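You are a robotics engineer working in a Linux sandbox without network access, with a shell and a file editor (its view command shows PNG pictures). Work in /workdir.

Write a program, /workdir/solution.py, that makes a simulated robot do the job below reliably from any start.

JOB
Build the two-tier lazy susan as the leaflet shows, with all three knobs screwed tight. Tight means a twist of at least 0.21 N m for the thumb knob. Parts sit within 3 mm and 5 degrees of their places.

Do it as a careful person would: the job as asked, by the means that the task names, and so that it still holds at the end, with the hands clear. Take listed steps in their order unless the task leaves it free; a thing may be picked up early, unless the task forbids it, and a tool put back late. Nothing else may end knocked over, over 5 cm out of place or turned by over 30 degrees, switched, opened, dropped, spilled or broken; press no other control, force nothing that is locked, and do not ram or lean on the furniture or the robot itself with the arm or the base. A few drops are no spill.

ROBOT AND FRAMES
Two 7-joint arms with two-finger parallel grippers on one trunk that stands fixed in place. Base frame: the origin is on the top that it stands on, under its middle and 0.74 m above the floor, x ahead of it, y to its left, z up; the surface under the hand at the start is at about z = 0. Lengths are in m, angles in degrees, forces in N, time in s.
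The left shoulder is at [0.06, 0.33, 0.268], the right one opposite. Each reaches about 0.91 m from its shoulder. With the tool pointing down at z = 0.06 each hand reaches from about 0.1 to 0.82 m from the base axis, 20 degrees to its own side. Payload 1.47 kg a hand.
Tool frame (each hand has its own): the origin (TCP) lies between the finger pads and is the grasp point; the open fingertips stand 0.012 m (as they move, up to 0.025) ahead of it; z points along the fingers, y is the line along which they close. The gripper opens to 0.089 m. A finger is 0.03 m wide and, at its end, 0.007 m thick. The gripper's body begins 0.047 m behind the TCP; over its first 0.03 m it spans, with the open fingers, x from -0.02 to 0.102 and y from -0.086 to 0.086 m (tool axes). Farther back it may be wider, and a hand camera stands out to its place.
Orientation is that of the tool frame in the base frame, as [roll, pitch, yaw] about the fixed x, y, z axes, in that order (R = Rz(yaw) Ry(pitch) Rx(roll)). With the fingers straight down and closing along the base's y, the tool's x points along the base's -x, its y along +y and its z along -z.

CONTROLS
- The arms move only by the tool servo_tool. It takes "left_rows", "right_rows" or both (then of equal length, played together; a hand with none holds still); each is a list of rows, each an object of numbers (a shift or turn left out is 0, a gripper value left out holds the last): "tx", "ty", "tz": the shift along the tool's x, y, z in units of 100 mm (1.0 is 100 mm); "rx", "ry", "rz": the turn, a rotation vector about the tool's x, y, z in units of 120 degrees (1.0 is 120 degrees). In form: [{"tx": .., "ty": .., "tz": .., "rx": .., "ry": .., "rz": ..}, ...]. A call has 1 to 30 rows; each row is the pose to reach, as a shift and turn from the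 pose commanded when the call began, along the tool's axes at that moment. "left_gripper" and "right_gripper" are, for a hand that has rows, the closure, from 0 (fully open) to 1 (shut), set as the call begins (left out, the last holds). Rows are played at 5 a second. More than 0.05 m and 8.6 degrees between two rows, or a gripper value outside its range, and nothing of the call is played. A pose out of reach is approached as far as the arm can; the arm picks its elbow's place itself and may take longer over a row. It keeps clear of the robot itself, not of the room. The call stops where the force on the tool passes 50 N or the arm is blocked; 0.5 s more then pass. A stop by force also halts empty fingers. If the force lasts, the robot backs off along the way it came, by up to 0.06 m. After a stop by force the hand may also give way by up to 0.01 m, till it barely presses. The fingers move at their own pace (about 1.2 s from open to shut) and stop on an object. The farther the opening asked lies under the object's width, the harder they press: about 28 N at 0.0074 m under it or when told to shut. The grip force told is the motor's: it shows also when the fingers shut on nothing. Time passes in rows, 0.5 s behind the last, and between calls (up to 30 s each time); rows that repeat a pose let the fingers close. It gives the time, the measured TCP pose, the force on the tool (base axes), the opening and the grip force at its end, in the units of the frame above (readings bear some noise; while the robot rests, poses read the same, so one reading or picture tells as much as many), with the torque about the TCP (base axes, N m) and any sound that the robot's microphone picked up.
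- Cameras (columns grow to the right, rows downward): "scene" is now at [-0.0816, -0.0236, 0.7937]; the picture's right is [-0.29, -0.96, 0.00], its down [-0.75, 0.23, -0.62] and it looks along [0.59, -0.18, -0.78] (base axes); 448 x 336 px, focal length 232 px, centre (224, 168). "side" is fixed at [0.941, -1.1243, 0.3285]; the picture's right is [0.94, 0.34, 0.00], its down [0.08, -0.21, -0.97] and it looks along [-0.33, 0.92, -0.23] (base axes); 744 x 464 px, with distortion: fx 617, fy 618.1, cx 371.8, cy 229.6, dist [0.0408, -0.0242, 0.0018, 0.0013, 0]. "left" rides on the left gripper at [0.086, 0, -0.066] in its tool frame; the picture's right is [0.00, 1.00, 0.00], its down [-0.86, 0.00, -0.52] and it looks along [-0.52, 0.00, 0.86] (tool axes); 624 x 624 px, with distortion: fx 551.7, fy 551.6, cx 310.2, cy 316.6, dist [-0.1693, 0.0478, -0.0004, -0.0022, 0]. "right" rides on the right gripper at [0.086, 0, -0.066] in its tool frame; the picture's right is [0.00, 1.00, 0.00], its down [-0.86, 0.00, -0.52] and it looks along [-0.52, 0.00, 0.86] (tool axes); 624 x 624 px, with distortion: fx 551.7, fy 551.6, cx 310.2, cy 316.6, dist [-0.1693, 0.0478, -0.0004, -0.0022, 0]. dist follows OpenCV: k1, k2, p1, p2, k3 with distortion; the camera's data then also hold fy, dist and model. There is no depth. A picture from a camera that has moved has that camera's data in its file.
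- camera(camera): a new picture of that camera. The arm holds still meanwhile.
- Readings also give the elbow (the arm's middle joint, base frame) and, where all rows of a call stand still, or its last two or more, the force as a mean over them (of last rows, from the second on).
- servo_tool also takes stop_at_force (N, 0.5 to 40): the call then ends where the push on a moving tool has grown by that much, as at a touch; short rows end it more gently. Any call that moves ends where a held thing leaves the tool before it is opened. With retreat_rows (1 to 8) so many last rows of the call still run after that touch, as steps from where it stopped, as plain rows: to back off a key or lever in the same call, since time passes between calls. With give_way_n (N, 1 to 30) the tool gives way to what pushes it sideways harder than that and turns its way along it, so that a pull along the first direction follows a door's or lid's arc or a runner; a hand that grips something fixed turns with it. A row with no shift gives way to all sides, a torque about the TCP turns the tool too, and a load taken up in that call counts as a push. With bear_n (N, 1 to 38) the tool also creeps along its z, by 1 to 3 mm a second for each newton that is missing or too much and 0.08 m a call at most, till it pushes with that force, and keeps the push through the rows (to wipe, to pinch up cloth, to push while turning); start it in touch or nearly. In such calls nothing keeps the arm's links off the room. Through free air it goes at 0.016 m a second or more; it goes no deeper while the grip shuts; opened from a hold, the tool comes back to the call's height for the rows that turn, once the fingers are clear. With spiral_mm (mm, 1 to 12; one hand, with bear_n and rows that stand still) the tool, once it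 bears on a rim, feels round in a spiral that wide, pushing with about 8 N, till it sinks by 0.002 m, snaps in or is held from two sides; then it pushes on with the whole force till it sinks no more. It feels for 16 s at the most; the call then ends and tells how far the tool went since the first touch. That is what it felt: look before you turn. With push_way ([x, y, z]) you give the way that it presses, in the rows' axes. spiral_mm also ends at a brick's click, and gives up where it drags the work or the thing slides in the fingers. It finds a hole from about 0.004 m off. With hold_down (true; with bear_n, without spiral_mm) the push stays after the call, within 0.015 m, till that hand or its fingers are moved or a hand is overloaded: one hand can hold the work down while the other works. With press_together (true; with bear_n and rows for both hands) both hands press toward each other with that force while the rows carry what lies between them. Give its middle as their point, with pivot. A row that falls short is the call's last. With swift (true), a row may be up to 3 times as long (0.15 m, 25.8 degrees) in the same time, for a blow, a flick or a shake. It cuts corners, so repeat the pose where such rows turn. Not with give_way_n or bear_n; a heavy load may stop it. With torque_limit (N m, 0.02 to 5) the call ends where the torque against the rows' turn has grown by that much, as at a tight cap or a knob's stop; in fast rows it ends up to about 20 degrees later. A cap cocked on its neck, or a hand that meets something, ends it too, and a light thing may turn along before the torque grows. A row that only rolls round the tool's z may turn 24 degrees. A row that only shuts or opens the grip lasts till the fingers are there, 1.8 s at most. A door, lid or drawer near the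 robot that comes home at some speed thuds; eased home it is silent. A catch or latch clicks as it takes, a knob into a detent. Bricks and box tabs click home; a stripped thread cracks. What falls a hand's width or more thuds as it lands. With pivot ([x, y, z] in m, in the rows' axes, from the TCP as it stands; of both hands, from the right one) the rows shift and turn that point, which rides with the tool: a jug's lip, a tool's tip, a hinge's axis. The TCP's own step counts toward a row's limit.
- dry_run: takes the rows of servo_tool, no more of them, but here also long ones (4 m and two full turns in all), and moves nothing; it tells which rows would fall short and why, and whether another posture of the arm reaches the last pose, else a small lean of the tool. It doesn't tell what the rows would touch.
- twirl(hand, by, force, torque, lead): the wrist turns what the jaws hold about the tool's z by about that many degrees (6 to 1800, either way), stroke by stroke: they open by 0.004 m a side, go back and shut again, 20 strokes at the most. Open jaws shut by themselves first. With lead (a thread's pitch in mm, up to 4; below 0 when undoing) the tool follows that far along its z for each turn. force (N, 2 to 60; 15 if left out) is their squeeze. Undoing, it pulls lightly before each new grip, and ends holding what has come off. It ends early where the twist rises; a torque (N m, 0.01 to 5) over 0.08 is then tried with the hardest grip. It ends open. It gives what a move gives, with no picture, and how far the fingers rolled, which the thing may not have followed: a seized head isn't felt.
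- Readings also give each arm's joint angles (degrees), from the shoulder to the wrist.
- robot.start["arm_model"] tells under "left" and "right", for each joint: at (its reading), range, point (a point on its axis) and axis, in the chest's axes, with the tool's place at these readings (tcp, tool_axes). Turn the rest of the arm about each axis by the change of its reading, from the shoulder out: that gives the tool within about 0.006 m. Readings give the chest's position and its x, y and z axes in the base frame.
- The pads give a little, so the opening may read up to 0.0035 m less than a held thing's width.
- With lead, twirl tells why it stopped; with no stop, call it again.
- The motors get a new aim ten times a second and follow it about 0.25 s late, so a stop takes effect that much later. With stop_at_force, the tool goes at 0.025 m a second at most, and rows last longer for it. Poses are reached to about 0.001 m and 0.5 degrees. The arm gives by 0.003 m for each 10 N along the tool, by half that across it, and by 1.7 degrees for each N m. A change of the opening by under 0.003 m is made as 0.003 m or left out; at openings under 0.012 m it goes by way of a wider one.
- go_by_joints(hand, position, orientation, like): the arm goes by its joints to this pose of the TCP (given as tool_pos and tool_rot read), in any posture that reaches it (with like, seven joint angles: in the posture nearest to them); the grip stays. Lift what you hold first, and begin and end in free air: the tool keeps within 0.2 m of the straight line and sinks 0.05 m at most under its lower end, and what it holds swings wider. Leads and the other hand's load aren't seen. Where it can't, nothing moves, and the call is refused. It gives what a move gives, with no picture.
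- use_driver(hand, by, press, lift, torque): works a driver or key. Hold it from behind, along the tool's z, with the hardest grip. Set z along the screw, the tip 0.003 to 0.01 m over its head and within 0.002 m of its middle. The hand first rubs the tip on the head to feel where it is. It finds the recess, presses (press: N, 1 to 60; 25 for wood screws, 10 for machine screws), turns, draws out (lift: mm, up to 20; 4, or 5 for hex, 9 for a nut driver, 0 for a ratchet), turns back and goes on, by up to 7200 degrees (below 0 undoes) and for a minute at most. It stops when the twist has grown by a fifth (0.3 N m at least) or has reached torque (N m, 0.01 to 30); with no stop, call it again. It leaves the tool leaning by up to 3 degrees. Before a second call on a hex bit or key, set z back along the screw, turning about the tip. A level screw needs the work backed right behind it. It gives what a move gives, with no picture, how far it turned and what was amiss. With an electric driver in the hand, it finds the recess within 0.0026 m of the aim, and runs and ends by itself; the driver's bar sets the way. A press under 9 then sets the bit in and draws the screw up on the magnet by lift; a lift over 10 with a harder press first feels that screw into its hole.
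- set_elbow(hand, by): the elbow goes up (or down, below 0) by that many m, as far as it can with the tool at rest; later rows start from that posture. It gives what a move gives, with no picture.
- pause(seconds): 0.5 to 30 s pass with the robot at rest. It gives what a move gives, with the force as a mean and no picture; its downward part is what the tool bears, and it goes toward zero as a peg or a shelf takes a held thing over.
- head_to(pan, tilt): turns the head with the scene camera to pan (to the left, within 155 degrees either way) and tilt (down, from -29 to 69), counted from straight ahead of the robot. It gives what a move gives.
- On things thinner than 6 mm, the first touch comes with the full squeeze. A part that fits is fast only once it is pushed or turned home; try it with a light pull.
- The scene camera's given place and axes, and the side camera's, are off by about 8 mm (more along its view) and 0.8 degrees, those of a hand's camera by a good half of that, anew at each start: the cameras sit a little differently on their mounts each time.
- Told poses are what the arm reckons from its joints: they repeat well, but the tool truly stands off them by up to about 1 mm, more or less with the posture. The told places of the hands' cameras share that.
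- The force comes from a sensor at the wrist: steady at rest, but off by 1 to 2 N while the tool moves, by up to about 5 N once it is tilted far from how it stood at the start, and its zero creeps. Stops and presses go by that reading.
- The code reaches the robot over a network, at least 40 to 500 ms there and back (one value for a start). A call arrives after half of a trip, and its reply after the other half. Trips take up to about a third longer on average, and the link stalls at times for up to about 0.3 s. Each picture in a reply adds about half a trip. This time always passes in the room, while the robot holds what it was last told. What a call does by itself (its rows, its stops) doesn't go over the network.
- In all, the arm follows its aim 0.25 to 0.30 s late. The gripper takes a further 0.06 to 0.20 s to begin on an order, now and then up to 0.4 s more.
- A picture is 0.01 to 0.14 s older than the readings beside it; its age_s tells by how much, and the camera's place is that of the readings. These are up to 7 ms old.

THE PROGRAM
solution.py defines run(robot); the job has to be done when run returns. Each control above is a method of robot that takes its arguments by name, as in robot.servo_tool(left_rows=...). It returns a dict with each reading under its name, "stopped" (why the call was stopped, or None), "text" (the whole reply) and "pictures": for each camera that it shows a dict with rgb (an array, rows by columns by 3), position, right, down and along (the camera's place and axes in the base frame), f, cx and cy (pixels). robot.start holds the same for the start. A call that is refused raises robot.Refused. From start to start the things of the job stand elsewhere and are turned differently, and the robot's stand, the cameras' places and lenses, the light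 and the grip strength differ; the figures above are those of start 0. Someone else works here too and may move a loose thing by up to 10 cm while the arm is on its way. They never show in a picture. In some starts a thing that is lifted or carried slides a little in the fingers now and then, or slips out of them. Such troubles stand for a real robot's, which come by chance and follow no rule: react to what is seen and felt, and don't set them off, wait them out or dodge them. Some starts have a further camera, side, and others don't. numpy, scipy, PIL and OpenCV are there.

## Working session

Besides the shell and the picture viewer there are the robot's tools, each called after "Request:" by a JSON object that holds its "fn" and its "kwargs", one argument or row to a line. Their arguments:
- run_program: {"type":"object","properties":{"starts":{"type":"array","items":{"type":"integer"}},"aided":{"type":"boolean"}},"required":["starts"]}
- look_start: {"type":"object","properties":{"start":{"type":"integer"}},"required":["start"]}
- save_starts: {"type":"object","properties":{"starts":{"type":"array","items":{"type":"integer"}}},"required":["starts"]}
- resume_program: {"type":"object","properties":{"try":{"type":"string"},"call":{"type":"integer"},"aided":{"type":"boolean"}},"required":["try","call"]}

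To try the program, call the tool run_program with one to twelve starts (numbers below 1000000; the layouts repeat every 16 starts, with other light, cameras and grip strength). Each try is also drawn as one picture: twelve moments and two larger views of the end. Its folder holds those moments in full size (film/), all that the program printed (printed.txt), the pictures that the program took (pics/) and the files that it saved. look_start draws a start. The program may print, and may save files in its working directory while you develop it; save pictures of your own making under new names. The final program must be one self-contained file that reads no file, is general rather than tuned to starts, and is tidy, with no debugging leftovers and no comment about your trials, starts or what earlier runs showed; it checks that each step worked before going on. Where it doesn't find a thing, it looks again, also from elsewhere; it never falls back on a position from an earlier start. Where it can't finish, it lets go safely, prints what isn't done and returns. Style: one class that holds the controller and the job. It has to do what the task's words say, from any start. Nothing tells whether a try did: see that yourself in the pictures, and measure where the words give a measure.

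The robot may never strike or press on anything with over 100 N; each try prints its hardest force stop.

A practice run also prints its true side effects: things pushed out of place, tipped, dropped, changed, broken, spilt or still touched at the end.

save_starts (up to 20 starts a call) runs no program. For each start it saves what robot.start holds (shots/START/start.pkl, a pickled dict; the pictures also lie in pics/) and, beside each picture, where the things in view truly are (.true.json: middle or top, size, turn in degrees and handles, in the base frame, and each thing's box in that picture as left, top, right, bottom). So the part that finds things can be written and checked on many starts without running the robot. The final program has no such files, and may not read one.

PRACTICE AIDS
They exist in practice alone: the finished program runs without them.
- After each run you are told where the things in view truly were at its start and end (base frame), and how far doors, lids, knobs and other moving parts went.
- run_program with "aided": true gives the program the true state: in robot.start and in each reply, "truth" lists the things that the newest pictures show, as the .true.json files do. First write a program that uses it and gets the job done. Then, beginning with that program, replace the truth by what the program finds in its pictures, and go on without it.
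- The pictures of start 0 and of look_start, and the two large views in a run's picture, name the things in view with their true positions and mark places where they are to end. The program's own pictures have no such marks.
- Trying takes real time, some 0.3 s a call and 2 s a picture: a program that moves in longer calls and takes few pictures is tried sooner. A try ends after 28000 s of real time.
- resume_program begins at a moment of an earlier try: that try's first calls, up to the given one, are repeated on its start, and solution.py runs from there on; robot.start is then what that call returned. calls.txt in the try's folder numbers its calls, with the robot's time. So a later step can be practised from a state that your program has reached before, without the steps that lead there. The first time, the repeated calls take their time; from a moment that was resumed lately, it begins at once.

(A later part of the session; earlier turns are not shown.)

```bash
cd /workdir && ls && wc -l p1.py p2.py dbg.py solution.py && cat mk.sh
```

```text
bad.pkl
cal0.pkl
dbg.py
dv.py
e.py
e1.py
e2.py
e20.py
e21.py
e3.py
e4.py
e5.py
e6.py
e7.py
e_.py
ed.py
g1.py
g2.py
g3.py
kc.pkl
lg.sh
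lib.py
mk.sh
mont.py
o.png
o1.txt
o27.txt
o28.txt
o_ut.png
p1.py
p1_016.py
p1_017.py
p1_018.py
p1_019.py
p1_020.py
p1_021.py
p1_022.py
p1_old.py
p2.py
p2_016.py
p2_017.py
p2_018.py
p2_019.py
p2_020.py
p2_021.py
p2_022.py
p2_old.py
pics
runs
shots
solution.py
stage.py
start0
sv.py
t1.py
t10.py
t11.py
t12.py
t13.py
t14.py
t15.py
t16.py
t17.py
t18.py
t19.py
t2.py
t20.py
t21.py
t22.py
t23.py
t24.py
t25.py
t26.py
t27.py
t28.py
t29.py
t3.py
t30.py
t31.py
t32.py
t33.py
t34.py
t35.py
t36.py
t37.py
t38.py
t39.py
t4.py
t40.py
t41.py
t42.py
t43.py
t44.py
t45.py
t46.py
t47.py
t48.py
t49.py
t5.py
t50.py
t51.py
t52.py
t6.py
t7.py
t8.py
t9.py
tr.py
v
vis.py
   607 p1.py
  1131 p2.py
    76 dbg.py
  1814 solution.py
  3628 total
cd /workdir; cat p1.py p2.py dbg.py > solution.py; python3 -c "import solution"
```

```bash
cd /workdir && cat p2.py | sed -n 1,520p
```

```text
def leaflet_points(pose):
    return apply(pose @ LEAFLET_LEAN, grid(0, span(0.22, 4 * MM), np.arange(0, 0.315, 4 * MM)))


def find_cloth(views):
    """Points over the ground that the yellow cloth may cover."""
    points = [np.empty((0, 3))]
    for view in views:
        yellow = colour_mask(view, (36, 70), 0.62) & (view.hidden == 0)
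        rows, columns = np.nonzero(cv2.morphologyEx(yellow.astype(np.uint8), cv2.MORPH_OPEN, np.ones((15, 15)))[::4, ::4])
        if len(rows):
            points += [on_plane(view, np.c_[columns, rows] * 4, 0.05) + (0, 0, 0.06)]
    return np.vstack(points)


def looks_bare(views, points):
    """Whether the pictures show an even surface without any edge under and round these points."""
    patch = np.vstack(points[::25, None] * (1, 1, 0) + grid(span(0.012, 3 * MM), span(0.012, 3 * MM), 0.005))
    shares = []
    for view in views:
        at = nearest(view, project(view, patch))
        if not view.hidden[at].any():
            shares.append(np.mean(edge_maps(view)[(slice(None), *at)].max(0) > 190))
    return bool(shares) and np.median(shares) < 0.01


# ---------------------------------------------------------------- room to move

SIDES = {"left": 1, "right": -1}
FULL_GAP = 0.0888
UPPER_ARM, FOREARM, FULL_REACH = 0.298, 0.351, 0.644
CELL = 2 * MM


@lru_cache(maxsize=32)
def hand_points(gap):
    """Points over the fingers, the gripper's body and plug, the camera and the wrist, in the tool frame."""
    body = [((-0.022, -0.086, -0.077), (0.03, 0.086, -0.047)), ((0.03, -0.05, -0.077), (0.102, 0.05, -0.047)),
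            ((-0.065, -0.028, -0.125), (-0.035, 0.028, -0.08)), ((-0.04, -0.06, -0.115), (0.115, 0.06, -0.085)),
            ((-0.05, -0.05, -0.19), (0.05, 0.05, -0.115)), ((-0.1, -0.1, -0.29), (0.1, 0.1, -0.2))]
    boxes = [(box, 7 * MM) for box in finger_boxes(gap)] + [(box, 0.012 - box[1][2] / 12) for box in body]
    return np.vstack([grid(*(np.linspace(a, b, 2 + int((b - a) / spacing)) for a, b in zip(*box)))
                      for box, spacing in boxes])


def cells(points):
    return (np.clip(points[..., 0] / CELL + 0.5, 0, 499).astype(int),
            np.clip(points[..., 1] / CELL + 500.5, 0, 999).astype(int))


def height_map(points, margin):
    """The height of the highest point within margin of each cell of the table."""
    heights = np.full((500, 1000), -0.01, np.float32)
    np.maximum.at(heights, cells(points), points[:, 2].astype(np.float32))
    return cv2.dilate(heights, round_kernel(2 * round(margin / CELL) + 1))


def headroom(heights, tools, points, floor=0.0):
    """How far points that ride on the tool stay above a height map and a floor."""
    points = apply(tools, points)
    return (points[..., 2] - np.maximum(heights[cells(points)], floor)).min(-1)


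def shoulder(hand):
    return np.array([0.06, 0.33 * SIDES[hand], 0.268])


def bearing(hand, pose):
    x, y, _ = pose[:3, 3] - shoulder(hand)
    return np.degrees(np.arctan2(y, x))


def wrist_offset(hand, tool):
    """Where the wrist stands from the shoulder at this tool pose."""
    x, y, z = (tool[:3, 3] - shoulder(hand)) @ tool[:3, :3]
    share = 1 - 0.076 / np.hypot(x, y)
    return tool[:3, :3] @ (share * x, share * y, z - 0.247)


def spare_reach(hand, tool):
    """How much farther the arm could stretch at this tool pose."""
    return FULL_REACH - norm(wrist_offset(hand, tool))


def arm_shape(hand, tool, swivel):
    """Heading of the shoulder joint and frame of the upper arm, with the elbow swung inward by swivel."""
    x, y, z = wrist = wrist_offset(hand, tool)
    reach = np.clip(norm(wrist), 0.1, FULL_REACH)
    bend = np.arccos((UPPER_ARM ** 2 + reach ** 2 - FOREARM ** 2) / (2 * UPPER_ARM * reach)) + 10.2 * DEG
    raised = turn("yxy", (-bend / DEG, SIDES[hand] * swivel, -np.arctan2(z, np.hypot(x, y)) / DEG))
    ahead = np.arctan2(y, x) / DEG
    heading = ahead + np.arctan2(raised[1, 0], max(raised[0, 0], 0.05)) / DEG
    return heading, shift(*shoulder(hand)) @ turn("z", ahead) @ raised


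def arm_room(hand, tool, swivel, leaflet):
    """How far the arm stays from the leaflet's top edge. The upper arm's housing bulges inward."""
    heading, upper = arm_shape(hand, tool, swivel)
    shaft = apply(upper, grid(np.arange(12) * 0.025, 0, 0))
    housing = shaft[:7] - SIDES[hand] * np.outer([0.075] * 5 + [0.06, 0.04], turn("z", heading)[:3, 1])
    forearm = np.linspace(apply(upper, [(0.293, 0, -0.0525)])[0], shoulder(hand) + wrist_offset(hand, tool), 12)
    radii = np.r_[0.05, 0.054, 0.058, [0.062] * 16, [0.08] * 12]
    edge = apply(leaflet @ LEAFLET_LEAN, grid(0, span(0.21, 0.015), 0.303))
    return (norm(edge[:, None] - np.vstack([housing, shaft, forearm]), axis=2) - radii).min()


def recline(hand, tool):
    """How many degrees the upper arm leans back, which takes the elbow where no camera has looked."""
    _, upper = arm_shape(hand, tool, 0)
    return -np.arcsin(upper[0, 0]) / DEG


def reaching(hand, ahead, radius, height):
    """The tool pose that points down at this bearing and distance from the shoulder."""
    return shift(*shoulder(hand)[:2], height) @ turn("z", ahead) @ shift(radius) @ pointing_down(0)


def best_swivel(hand, leaflet):
    """The least swing of the elbow that keeps the shoulder off the leaflet over the arm's half of the table."""
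    tools = [reaching(hand, ahead, 0.53, 0.04) for ahead in range(-30, 40, 15)]
    return max((0, 12, 20), key=lambda swivel: min(0.008, *(arm_room(hand, tool, swivel, leaflet) for tool in tools)))


def drawn_back(hand, tool, distance):
    return shift(*(turn("z", bearing(hand, tool)) @ shift(-distance))[:3, 3]) @ tool


def within_reach(hand, tool, spare=0.0):
    """The tool pose, drawn toward the shoulder as far as the arm needs."""
    for _ in range(3):
        tool = drawn_back(hand, tool, 1.1 * max(spare - spare_reach(hand, tool), 0))
    return tool


def pointing_down(heading, pitch=0):
    return turn("xz", (180, heading)) @ turn("y", pitch)


def coordinates(hand, tool):
    """Position, lean and heading of the tool; the heading is unwrapped to suit the wrist's range."""
    axis = np.cross((0, 0, -1), tool[:3, 2])
    lean = axis * np.arctan2(norm(axis), -tool[2, 2]) / (norm(axis) + 1e-12)
    ahead = bearing(hand, tool)
    heading = ahead + wrap(yaw_of(twist([0, 0, 0, *-lean]) @ tool) - ahead)
    return np.r_[tool[:3, 3], lean[:2], heading * DEG]


def tool_at(place):
    return twist([*place[:5], 0]) @ pointing_down(place[5] / DEG)


def eased(way, stride):
    """Tool poses along a way of coordinates that start and end gently."""
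    steps = np.diff(way, axis=0)
    lengths = np.maximum(norm(steps[:, :3], axis=1) / stride, norm(steps[:, 3:], axis=1) / (6 * DEG))
    marks = np.r_[0, np.cumsum(lengths + 1e-9)]
    count = int(marks[-1]) + 3
    progress = np.cumsum(np.minimum(np.minimum(np.arange(count) + 1, count - np.arange(count)), 3))
    places = [np.interp(progress / progress[-1] * marks[-1], marks, column) for column in np.transpose(way)]
    return [tool_at(place) for place in np.transpose(places)]


def row(step):
    values = np.r_[step[:3, 3] * 10, Rotation.from_matrix(step[:3, :3]).as_rotvec() / (120 * DEG)]
    return dict(zip(("tx", "ty", "tz", "rx", "ry", "rz"), map(float, values)))


Grasp = namedtuple("Grasp", "tool width cost seats")
Plan = namedtuple("Plan", "cost hand kind pose grasp width target")


def grasp(tip, width, pitch=0, roll=0, spin=0, cost=0, seats=True):
    """A grip with the fingertips at tip (mm, in the part's frame); seats if it will do for fitting the part."""
    fingers = turn("z", spin) @ shift(*np.multiply(tip, MM)) @ pointing_down(0, pitch) @ turn("z", roll)
    return Grasp(fingers @ shift(z=-fingertip(width * MM)), width * MM, cost, seats)


GRASPS = {
    "ring": [grasp((0, 46 * side, 2.5), 18, pitch) for side in (1, -1) for pitch in (0, -10)],
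    "lower tier": [grasp((0, 0, 5.5), 24)] + [grasp((0, 93.5 * side, 7), 3, cost=8) for side in (1, -1)],
    "post": [grasp((0, 0, 71), 12, pitch) for pitch in (0, -10, 10, 20)]
            + [grasp((6.8, 0, z), 12, -38, seats=False) for z in (62, 78)]
            + [grasp((-3, 0, z), 12, -90, roll, cost=abs(z - 50) / 30, seats=False)
               for z in (8, 29, 50, 71, 92) for roll in (0, 180)],
    "upper tier": [grasp((0, 93.5 * side, 5.5), 3, spin=60 + side * (11 + off), cost=7 * (abs(off) > 4))
                   for side in (1, -1) for off in (-54, -36, -18, -4, 0, 4, 30, 48)],
    "knob": [grasp((0, 0, 9), 28), grasp((0, 0, 13), 28, 15), grasp((0, 0, 13), 28, -15)]
            + [grasp((0, 0, 17), 28, cost=1, seats=False), grasp((3, 0, 13.5), 28, -38, seats=False)]
            + [grasp(tip, 28, pitch, roll, seats=False) for roll in (0, 180)
               for tip, pitch in (((-4, 0, 20), -60), ((-7, 0, 22), -85), ((-4, 0, 24), -110))]
            + [grasp((-4, 0, 15), 30, -90, roll, cost=2, seats=False) for roll in (90, -90)]
            + [grasp((0, 0, 7.5), 16, 142, seats=False), grasp((0, 0, 13), 16, 180, seats=False)],
}
DISCS = ("base", "ring", "lower tier", "upper tier")
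SYMMETRY = {"ring": 15, "lower tier": 15, "post": 90, "upper tier": 120, "knob": 15}
SUPPORT = {"ring": "base", "lower tier": "base", "post": "lower tier", "upper tier": "lower tier", "knob": "upper tier"}
ENTRY = {"ring": 0.006, "lower tier": 0.019, "post": 0.018, "upper tier": 0.014, "knob": 0.004}
CAUGHT = {"ring": 0.004, "lower tier": 0.008, "post": 0.008, "upper tier": 0.006, "knob": 0.0015}
KEEP_CLEAR = {"ring": {"ring": 0.06}, "lower tier": {"lower tier": 0.1, "knob": 0.15}, "upper tier": {"upper tier": 0.1}}
NUDGES = [(0, 0, 0), (1.2, 0, 0), (0, 1.2, 0), (0, 0, 1.4), (2.7, 0, 0), (0, 0, 2.8), (4.4, 0, 0)]
BOARD_HEIGHT = 0.009
RIM_SAG = 1.8
THREAD_TRAVEL = 0.006
RELEASE_HEIGHT = {"ring": 0.003, "knob": THREAD_TRAVEL}
TIGHT, TIGHT_AIM = 0.225, 0.28
WORK_AREA = (0.56, 0.0, 0.28, 0.8)


def resting(kind, pose):
    """The pose, raised or lowered till the part would rest on one of the boards."""
    return shift(z=BOARD_HEIGHT - apply(pose, CLOUDS[kind])[:, 2].min()) @ pose


def refit(views, kind, pose, play=0.006, extras=(), guests=(), least=0.37):
    """Pose of a part that is expected within play of pose, or None if it isn't there."""
    model = [*MODELS[kind], *extras]
    if kind in DISCS:
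        found, quality, _ = fit_disc(views, model, pose, play, guests)
        return found if quality > 0.42 else None
    near = span(min(play, 0.006), MM)
    found = search(views, model, pose, (near, near, span(play, 1.5 * MM), 0, 0, 0))
    lean = 0.2 if abs(pose[2, 2]) > 0.999 else 4
    found, _ = fit(views, model, found, (3, 3, 3, lean, lean, 8 * (kind == "post")), found @ middle_of(kind), reach=6)
    return found if edge_score(views, POST_END if kind == "post" else model, found) > least else None


def post_slide(view, pose):
    """How far a held post has slid from pose: its top face mirrors the black gripper, its sides don't."""
    heights = np.arange(0.07, 0.104, MM / 4)
    face = apply(pose, grid(0, 0, heights)) + grid(0.006, span(2 * MM, MM), 0)[:, None]
    at = nearest(view, project(view, face))
    light = view.rgb[at].mean((0, 2))
    steps = np.flatnonzero((light[5:] < 0.65 * light[:-5]) & (view.hidden[at][2, 5:] == 0))
    return 0.0995 - heights[steps[0]] if len(steps) else 0.0


def held_post(views, hold, pads):
    slide = post_slide(views[-1], hold)
    if slide < 0.004:
        return hold
    views = [view for view in views if abs(post_slide(view, hold) - slide) < 0.002]
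    leans = (0, 0, 0, span(1.5 * DEG, DEG / 4), span(6 * DEG, DEG / 4), 0)
    return search(views, MODELS["post"], hold @ shift(z=-slide), leans, pads)


def held_knob(views, hold, pads):
    slides = (span(9 * MM, MM), span(MM / 2, MM / 2), np.arange(28) * MM / 2, 0, 0, 0)
    start = search(views, MODELS["knob"], hold, slides, pads)
    slid, _ = fit(views, MODELS["knob"], start, (3, 0.5, 3, 0, 0, 0), pads, reach=3)
    return slid if norm(slid - hold) > 1.7 * MM else hold


def held_upper_tier(views, hold, pads):
    """Hanging by its rim, the tier may sink, sag, swing and spin; only its holes show the spin."""
    plain = round_solids(MODELS["upper tier"])
    holes = MODELS["upper tier"][len(plain):]

    def merit(poses):
        return 2 * edge_scores(views, plain, poses) + sum(edge_scores(views, [hole], poses) for hole in holes)

    sunk = pads @ twist(grid(0, 0, np.arange(9) * MM, span(6 * DEG, DEG), span(2 * DEG, DEG), 0)) @ inv(pads) @ hold
    spun = np.vstack(sunk[:, None] @ twist(grid(0, 0, 0, 0, 0, span(6 * DEG, DEG / 2))))
    kept, slid = (fit(views, plain + 4 * holes, start, (0.5, 0.7, 0.7, 2, 0.5, 1), pads, reach=5)[0]
                  for start in (hold, spun[merit(spun).argmax()]))
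    return slid if merit(slid[None]) > merit(kept[None]) + 0.35 else kept


def held_pose(views, kind, hold):
    """Where the carried part sits in the tool frame, given where it sat when it was gripped."""
    views = [SimpleNamespace(**{**vars(view), "pose": inv(view.tool) @ view.pose}) for view in views]
    model, pads, newest = MODELS[kind], shift(z=fingertip(views[0].gap) - 0.005), views[-1:]
    if kind == "post":
        return held_post(views, hold, pads)
    if kind == "knob":
        return held_knob(newest, hold, pads)
    if kind == "upper tier":
        return held_upper_tier(newest, hold, pads)
    slides = (span(6 * MM, 1.5 * MM), span(MM, MM), np.arange(8) * MM, span(8 * DEG, DEG), span(8 * DEG, 2 * DEG), 0)
    kept, slid = (fit(newest, model, start, (0.5, 0.7, 0.7, 2, 1, 1), pads, reach=6)
                  for start in (hold, search(newest, model, hold, slides, pads)))
    return slid[0] if slid[1] > kept[1] + 0.15 else kept[0]


# ---------------------------------------------------------------- the robot and its job

class LazySusanBuilder:
    """Works with one arm at a time. A step that fails raises RuntimeError and is tried again."""

    def __init__(self, robot):
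        self.robot = robot
        self.reading, self.tools = {}, {}
        self.note(robot.start)
        self.hand = "left"
        self.mounts = {hand: told_mount(robot.start["pictures"][hand], self.tools[hand]) for hand in SIDES}
        self.corrections = {hand: np.eye(4) for hand in SIDES}
        self.load = None
        self.axis = None
        self.inspector = None
        self.built = {kind: [] for kind in SEATS}
        self.loose = {kind: [] for kind in GRASPS}
        self.leaflet = None
        self.swivels = dict.fromkeys(SIDES, 12)
        self.clutter = np.empty((0, 3))
        self.table = None
        self.homes = {}
        self.surveys = 0
        self.overview = []

    # ------------------------------------------------------------ moving

    def note(self, reply):
        self.reading = reply
        for hand in SIDES:
            rotation = Rotation.from_euler("xyz", reply[hand + "_tool_rot"], degrees=True)
            self.tools[hand] = frame(reply[hand + "_tool_pos"], rotation)

    @property
    def tool(self):
        return self.tools[self.hand]

    @property
    def gap(self):
        return self.reading[self.hand + "_finger_gap"]

    def follow(self, poses, **options):
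        """Plays the tool poses as rows; returns whether they all were played."""
        start = self.tool
        for first in range(0, len(poses), 30):
            some = poses[first:first + 30]
            rows = {self.hand + "_rows": [row(inv(start) @ pose) for pose in some]}
            self.note(self.robot.servo_tool(**rows, **options))
            if self.reading["stopped"]:
                return False
            start = some[-1]
        return True

    def glide(self, way, stride, **options):
        poses = [within_reach(self.hand, pose) for pose in eased(way, stride)]
        if not self.follow(poses + poses[-1:], **options):
            reason = self.reading["stopped"]
            if "blocked" in reason:
                reached = np.argmin([norm(pose - self.tool) for pose in poses])
                self.follow(poses[reached::-1][:4])
            raise RuntimeError(f"a move was cut short: {reason}")
        slack = 0.005 + 0.012 * norm((way[-1] - way[0])[:3])
        if norm((self.tool - poses[-1])[:3, 3]) > slack or angle_between(self.tool, poses[-1]) > 3:
            raise RuntimeError("the arm fell short of its aim")

    def move(self, goal):
        """A short straight move close to things, which ends if the tool meets one."""
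        self.glide([coordinates(self.hand, pose) for pose in (self.tool, goal)], 0.005, stop_at_force=12)

    def obstacles(self, but=None, assembly=True):
        things = [(kind, pose) for kind, poses in self.loose.items() for pose in poses if pose is not but]
        things += [(kind, self.axis @ seat) for kind, seats in self.built.items() for seat in seats if assembly]
        return np.vstack([self.clutter] + [apply(pose, CLOUDS[kind]) for kind, pose in things])

    def clearance(self, tools):
        """How far the hand and its load stay above everything known, at these tool poses."""
        points = hand_points(round(self.gap, 3))
        if self.load:
            slid = shift(z=0.016 * (self.load.kind == "post")) @ self.load.hold
            points = np.vstack([points, apply(slid, CLOUDS[self.load.kind])])
        return headroom(height_map(self.obstacles(), 0.014), np.array(tools), points, 0.03)

    def travel(self, goal):
        """Goes to goal on an arc over whatever is in the way; a load is kept back from the table's far edge."""
        start, end = (coordinates(self.hand, pose) for pose in (self.tool, goal))
        length = norm(end[:2] - start[:2]) + 0.1 * norm(end[3:] - start[3:])
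        marks = np.linspace(0, length, 2 + int(length / 0.006))
        way = np.linspace(start, end, len(marks))
        if self.load:
            ramps = np.maximum(start[0] - 2.5 * marks, end[0] - (length - marks))
            way[:, 0] = np.minimum(way[:, 0], np.maximum(ramps, self.table.max_bound[0] - 0.11))
        needed = way[:, 2] + 0.014 - self.clearance([tool_at(place) for place in way])
        way[:, 2] = np.maximum(way[:, 2], (needed - np.abs(marks[:, None] - marks)).max(1))
        self.glide([start, *way, end], 0.022 if self.load else 0.04)

    def descend(self, depth, stride=MM, force=3.5):
        """Lowers the tool by depth or till it touches something; returns whether it touched."""
        drops = np.linspace(0, depth, 2 + int(depth / stride))[1:]
        return not self.follow([shift(z=-drop) @ self.tool for drop in drops], stop_at_force=force)

    def grip(self, gap):
        self.follow([self.tool], **{self.hand + "_gripper": float(np.clip(1 - gap / FULL_GAP, 0, 1))})

    def room(self, hand, tool):
        return np.inf if self.leaflet is None else arm_room(hand, tool, self.swivels[hand], self.leaflet)

    def shoulder_angle(self, tool):
        return -SIDES[self.hand] * arm_shape(self.hand, tool, self.swivels[self.hand])[0]

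    def set_posture(self, ahead, height):
        """Takes the arm by its joints to the working posture: elbow up, camera on the far side."""
        tool = reaching(self.hand, ahead, 0.51, height)
        first = self.shoulder_angle(tool)
        like = np.array([first, 8, -SIDES[self.hand] * ahead - first, 95, 0, 79, 0])
        self.note(self.robot.go_by_joints(hand=self.hand, position=tool[:3, 3].tolist(),
                                          orientation=[180, 0, float(ahead)], like=like.tolist()))

    def raise_elbow(self):
        """Brings the arm from its first posture to the working one."""
        x, y, z = self.tool[:3, 3]
        way = np.vstack([np.linspace((0, 0, 0), (0, 0, 0.38 - z), 6)[1:],
                         np.linspace((0, 0, 0.38 - z), (0.5 - x, 0.33 * SIDES[self.hand] - y, 0.38 - z), 16)[1:]])
        self.follow([shift(*step) @ self.tool for step in way])
        self.set_posture(0, 0.36)

    def face(self, spot):
        """Swings the raised hand round toward spot and restores the working posture."""
        ahead = bearing(self.hand, spot)
        self.travel(reaching(self.hand, ahead, 0.51, 0.32))
        with suppress(self.robot.Refused):
            self.set_posture(ahead, 0.32)

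    def park(self):
        self.face(shift(0.54, 0.5 * SIDES[self.hand]))

    def use(self, hand):
        """Makes this the working hand, with the other one parked."""
        if hand != self.hand:
            self.park()
        self.hand = hand
        if abs(self.reading[hand + "_joint angles"][0] - self.shoulder_angle(self.tool)) > 25:
            self.face(self.tool)

    # ------------------------------------------------------------ looking

    def look(self):
        picture = self.robot.camera(camera=self.hand)["pictures"][self.hand]
        view = make_view(picture, self.gap, self.mounts[self.hand], self.corrections[self.hand])
        self.tools[self.hand] = view.tool
        return view

    def look_from(self, tool):
        """A view from this tool pose, or from as near to it as reach and obstacles allow."""
        for _ in range(2):
            tool = within_reach(self.hand, tool, 0.012)
            tool = max((drawn_back(self.hand, tool, distance) for distance in np.arange(9) * 0.008),
                       key=lambda option: min(self.room(self.hand, option), 0.01))
            tool = shift(z=max(0.022 - self.clearance(tool), 0)) @ tool
        self.travel(tool)
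        return self.look()

    def look_at(self, spot, distance, heading, pitch=12):
        """A view of a spot; close to the shoulder the hand leans outward, so that the arm needn't fold up."""
        for lean in range(0, 30, 4):
            attitude = turn("yz", (lean, bearing(self.hand, spot))) @ pointing_down(heading, pitch)
            tool = shift(*(spot - attitude @ CAMERA_MOUNT @ shift(z=distance))[:3, 3]) @ attitude
            if recline(self.hand, tool) < 30:
                break
        return self.look_from(tool)

    def scan(self):
        """Views from high up along this arm's half of the table, from other places at each survey."""
        x, pitch, offset = [(0.54, 24, 0), (0.6, 12, 0.05), (0.5, 26, 0.025)][self.surveys % 3]
        self.grip(FULL_GAP)
        return [self.look_from(shift(x, y * SIDES[self.hand], 0.34) @ pointing_down(0, pitch))
                for y in np.linspace(0.06, 0.6, 5) + offset]

    def calibrate(self, kind, pose):
        """Finds how the camera sits on this hand from views of a part from several sides."""
        sights = []
        for heading, pitch, distance in ((-85, 8, 0.3), (0, 22, 0.33), (85, 8, 0.3), (0, -5, 0.33)):
            view = self.look_at(pose, distance, heading, pitch)
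            own = refit([view], kind, pose, play=0.02)
            if own is None:
                raise RuntimeError(f"the {kind} isn't where it was")
            points, uv, normals = model_edges(view, MODELS[kind], inv(view.pose) @ own)
            shown = view.hidden[nearest(view, uv)] == 0
            sights.append((view, points[shown], uv[shown], normals[shown]))

        def misfit(x):
            errors = [((pixels(view, apply(inv(view.told @ twist(x[:6])) @ pose @ twist(x[6:]), points)) - uv)
                       * normals).sum(1) for view, points, uv, normals in sights]
            return np.concatenate([*errors, x * np.repeat((200, 150, 10, 10), 3)])

        best = least_squares(misfit, np.zeros(12), x_scale=MM)
        if np.std(best.fun) > 0.8:
            raise RuntimeError(f"the views of the {kind} disagree")
        self.corrections[self.hand] = twist(best.x[:6])

    def find_surroundings(self):
        views = []
        for hand, side in SIDES.items():
            self.use(hand)
            for y in (0.06, 0.4):
                spot = shift(0.5, (y + 0.05 * (self.surveys % 3)) * side, 0.36)
                views.append(self.look_from(spot @ pointing_down(0, -3)))
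        self.leaflet = find_leaflet(views)
        if self.leaflet is None:
            raise RuntimeError("the leaflet wasn't seen")
        self.clutter = np.vstack([leaflet_points(self.leaflet), find_cloth(views)])
        self.swivels = {hand: best_swivel(hand, self.leaflet) for hand in SIDES}

    def get_ready(self):
        """Finds the obstacles, calibrates both cameras and takes stock of the parts."""
        if self.leaflet is None:
            self.find_surroundings()
        overview = []
        for hand in sorted(SIDES, key=lambda hand: hand != self.hand):
            self.use(hand)
            views = self.scan()
            self.mask_leaflet(views)
            half = (0.56, 0.3 * SIDES[hand], 0.28, 0.45)
            discs = self.find_discs(views, ("lower tier", "upper tier", "base"), half)
            if not discs:
                raise RuntimeError(f"the {hand} camera saw no part")
            self.calibrate(*min(discs.items(), key=lambda disc: apart(disc[1], shift(0.5, half[1])) + (disc[0] == "base")))
            for view in views:
                correct_view(view, self.corrections[hand])
            overview += views
        self.take_stock(overview)
        self.homes = {kind: levelled(pose) for kind in DISCS[1:] for pose in self.loose[kind]}
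        ground = [shift(-0.09, y) @ home for home in self.homes.values() for y in (-0.09, 0.09)]
        self.table = Delaunay([pose[:2, 3] for pose in sum(self.loose.values(), [self.axis, *ground])])
        holders = [apply(pose, cloud([solid(12, 0, 12, sides=4)], 4 * MM)) for pose in self.loose["post"]]
        self.clutter = np.vstack([self.clutter, *holders])
```

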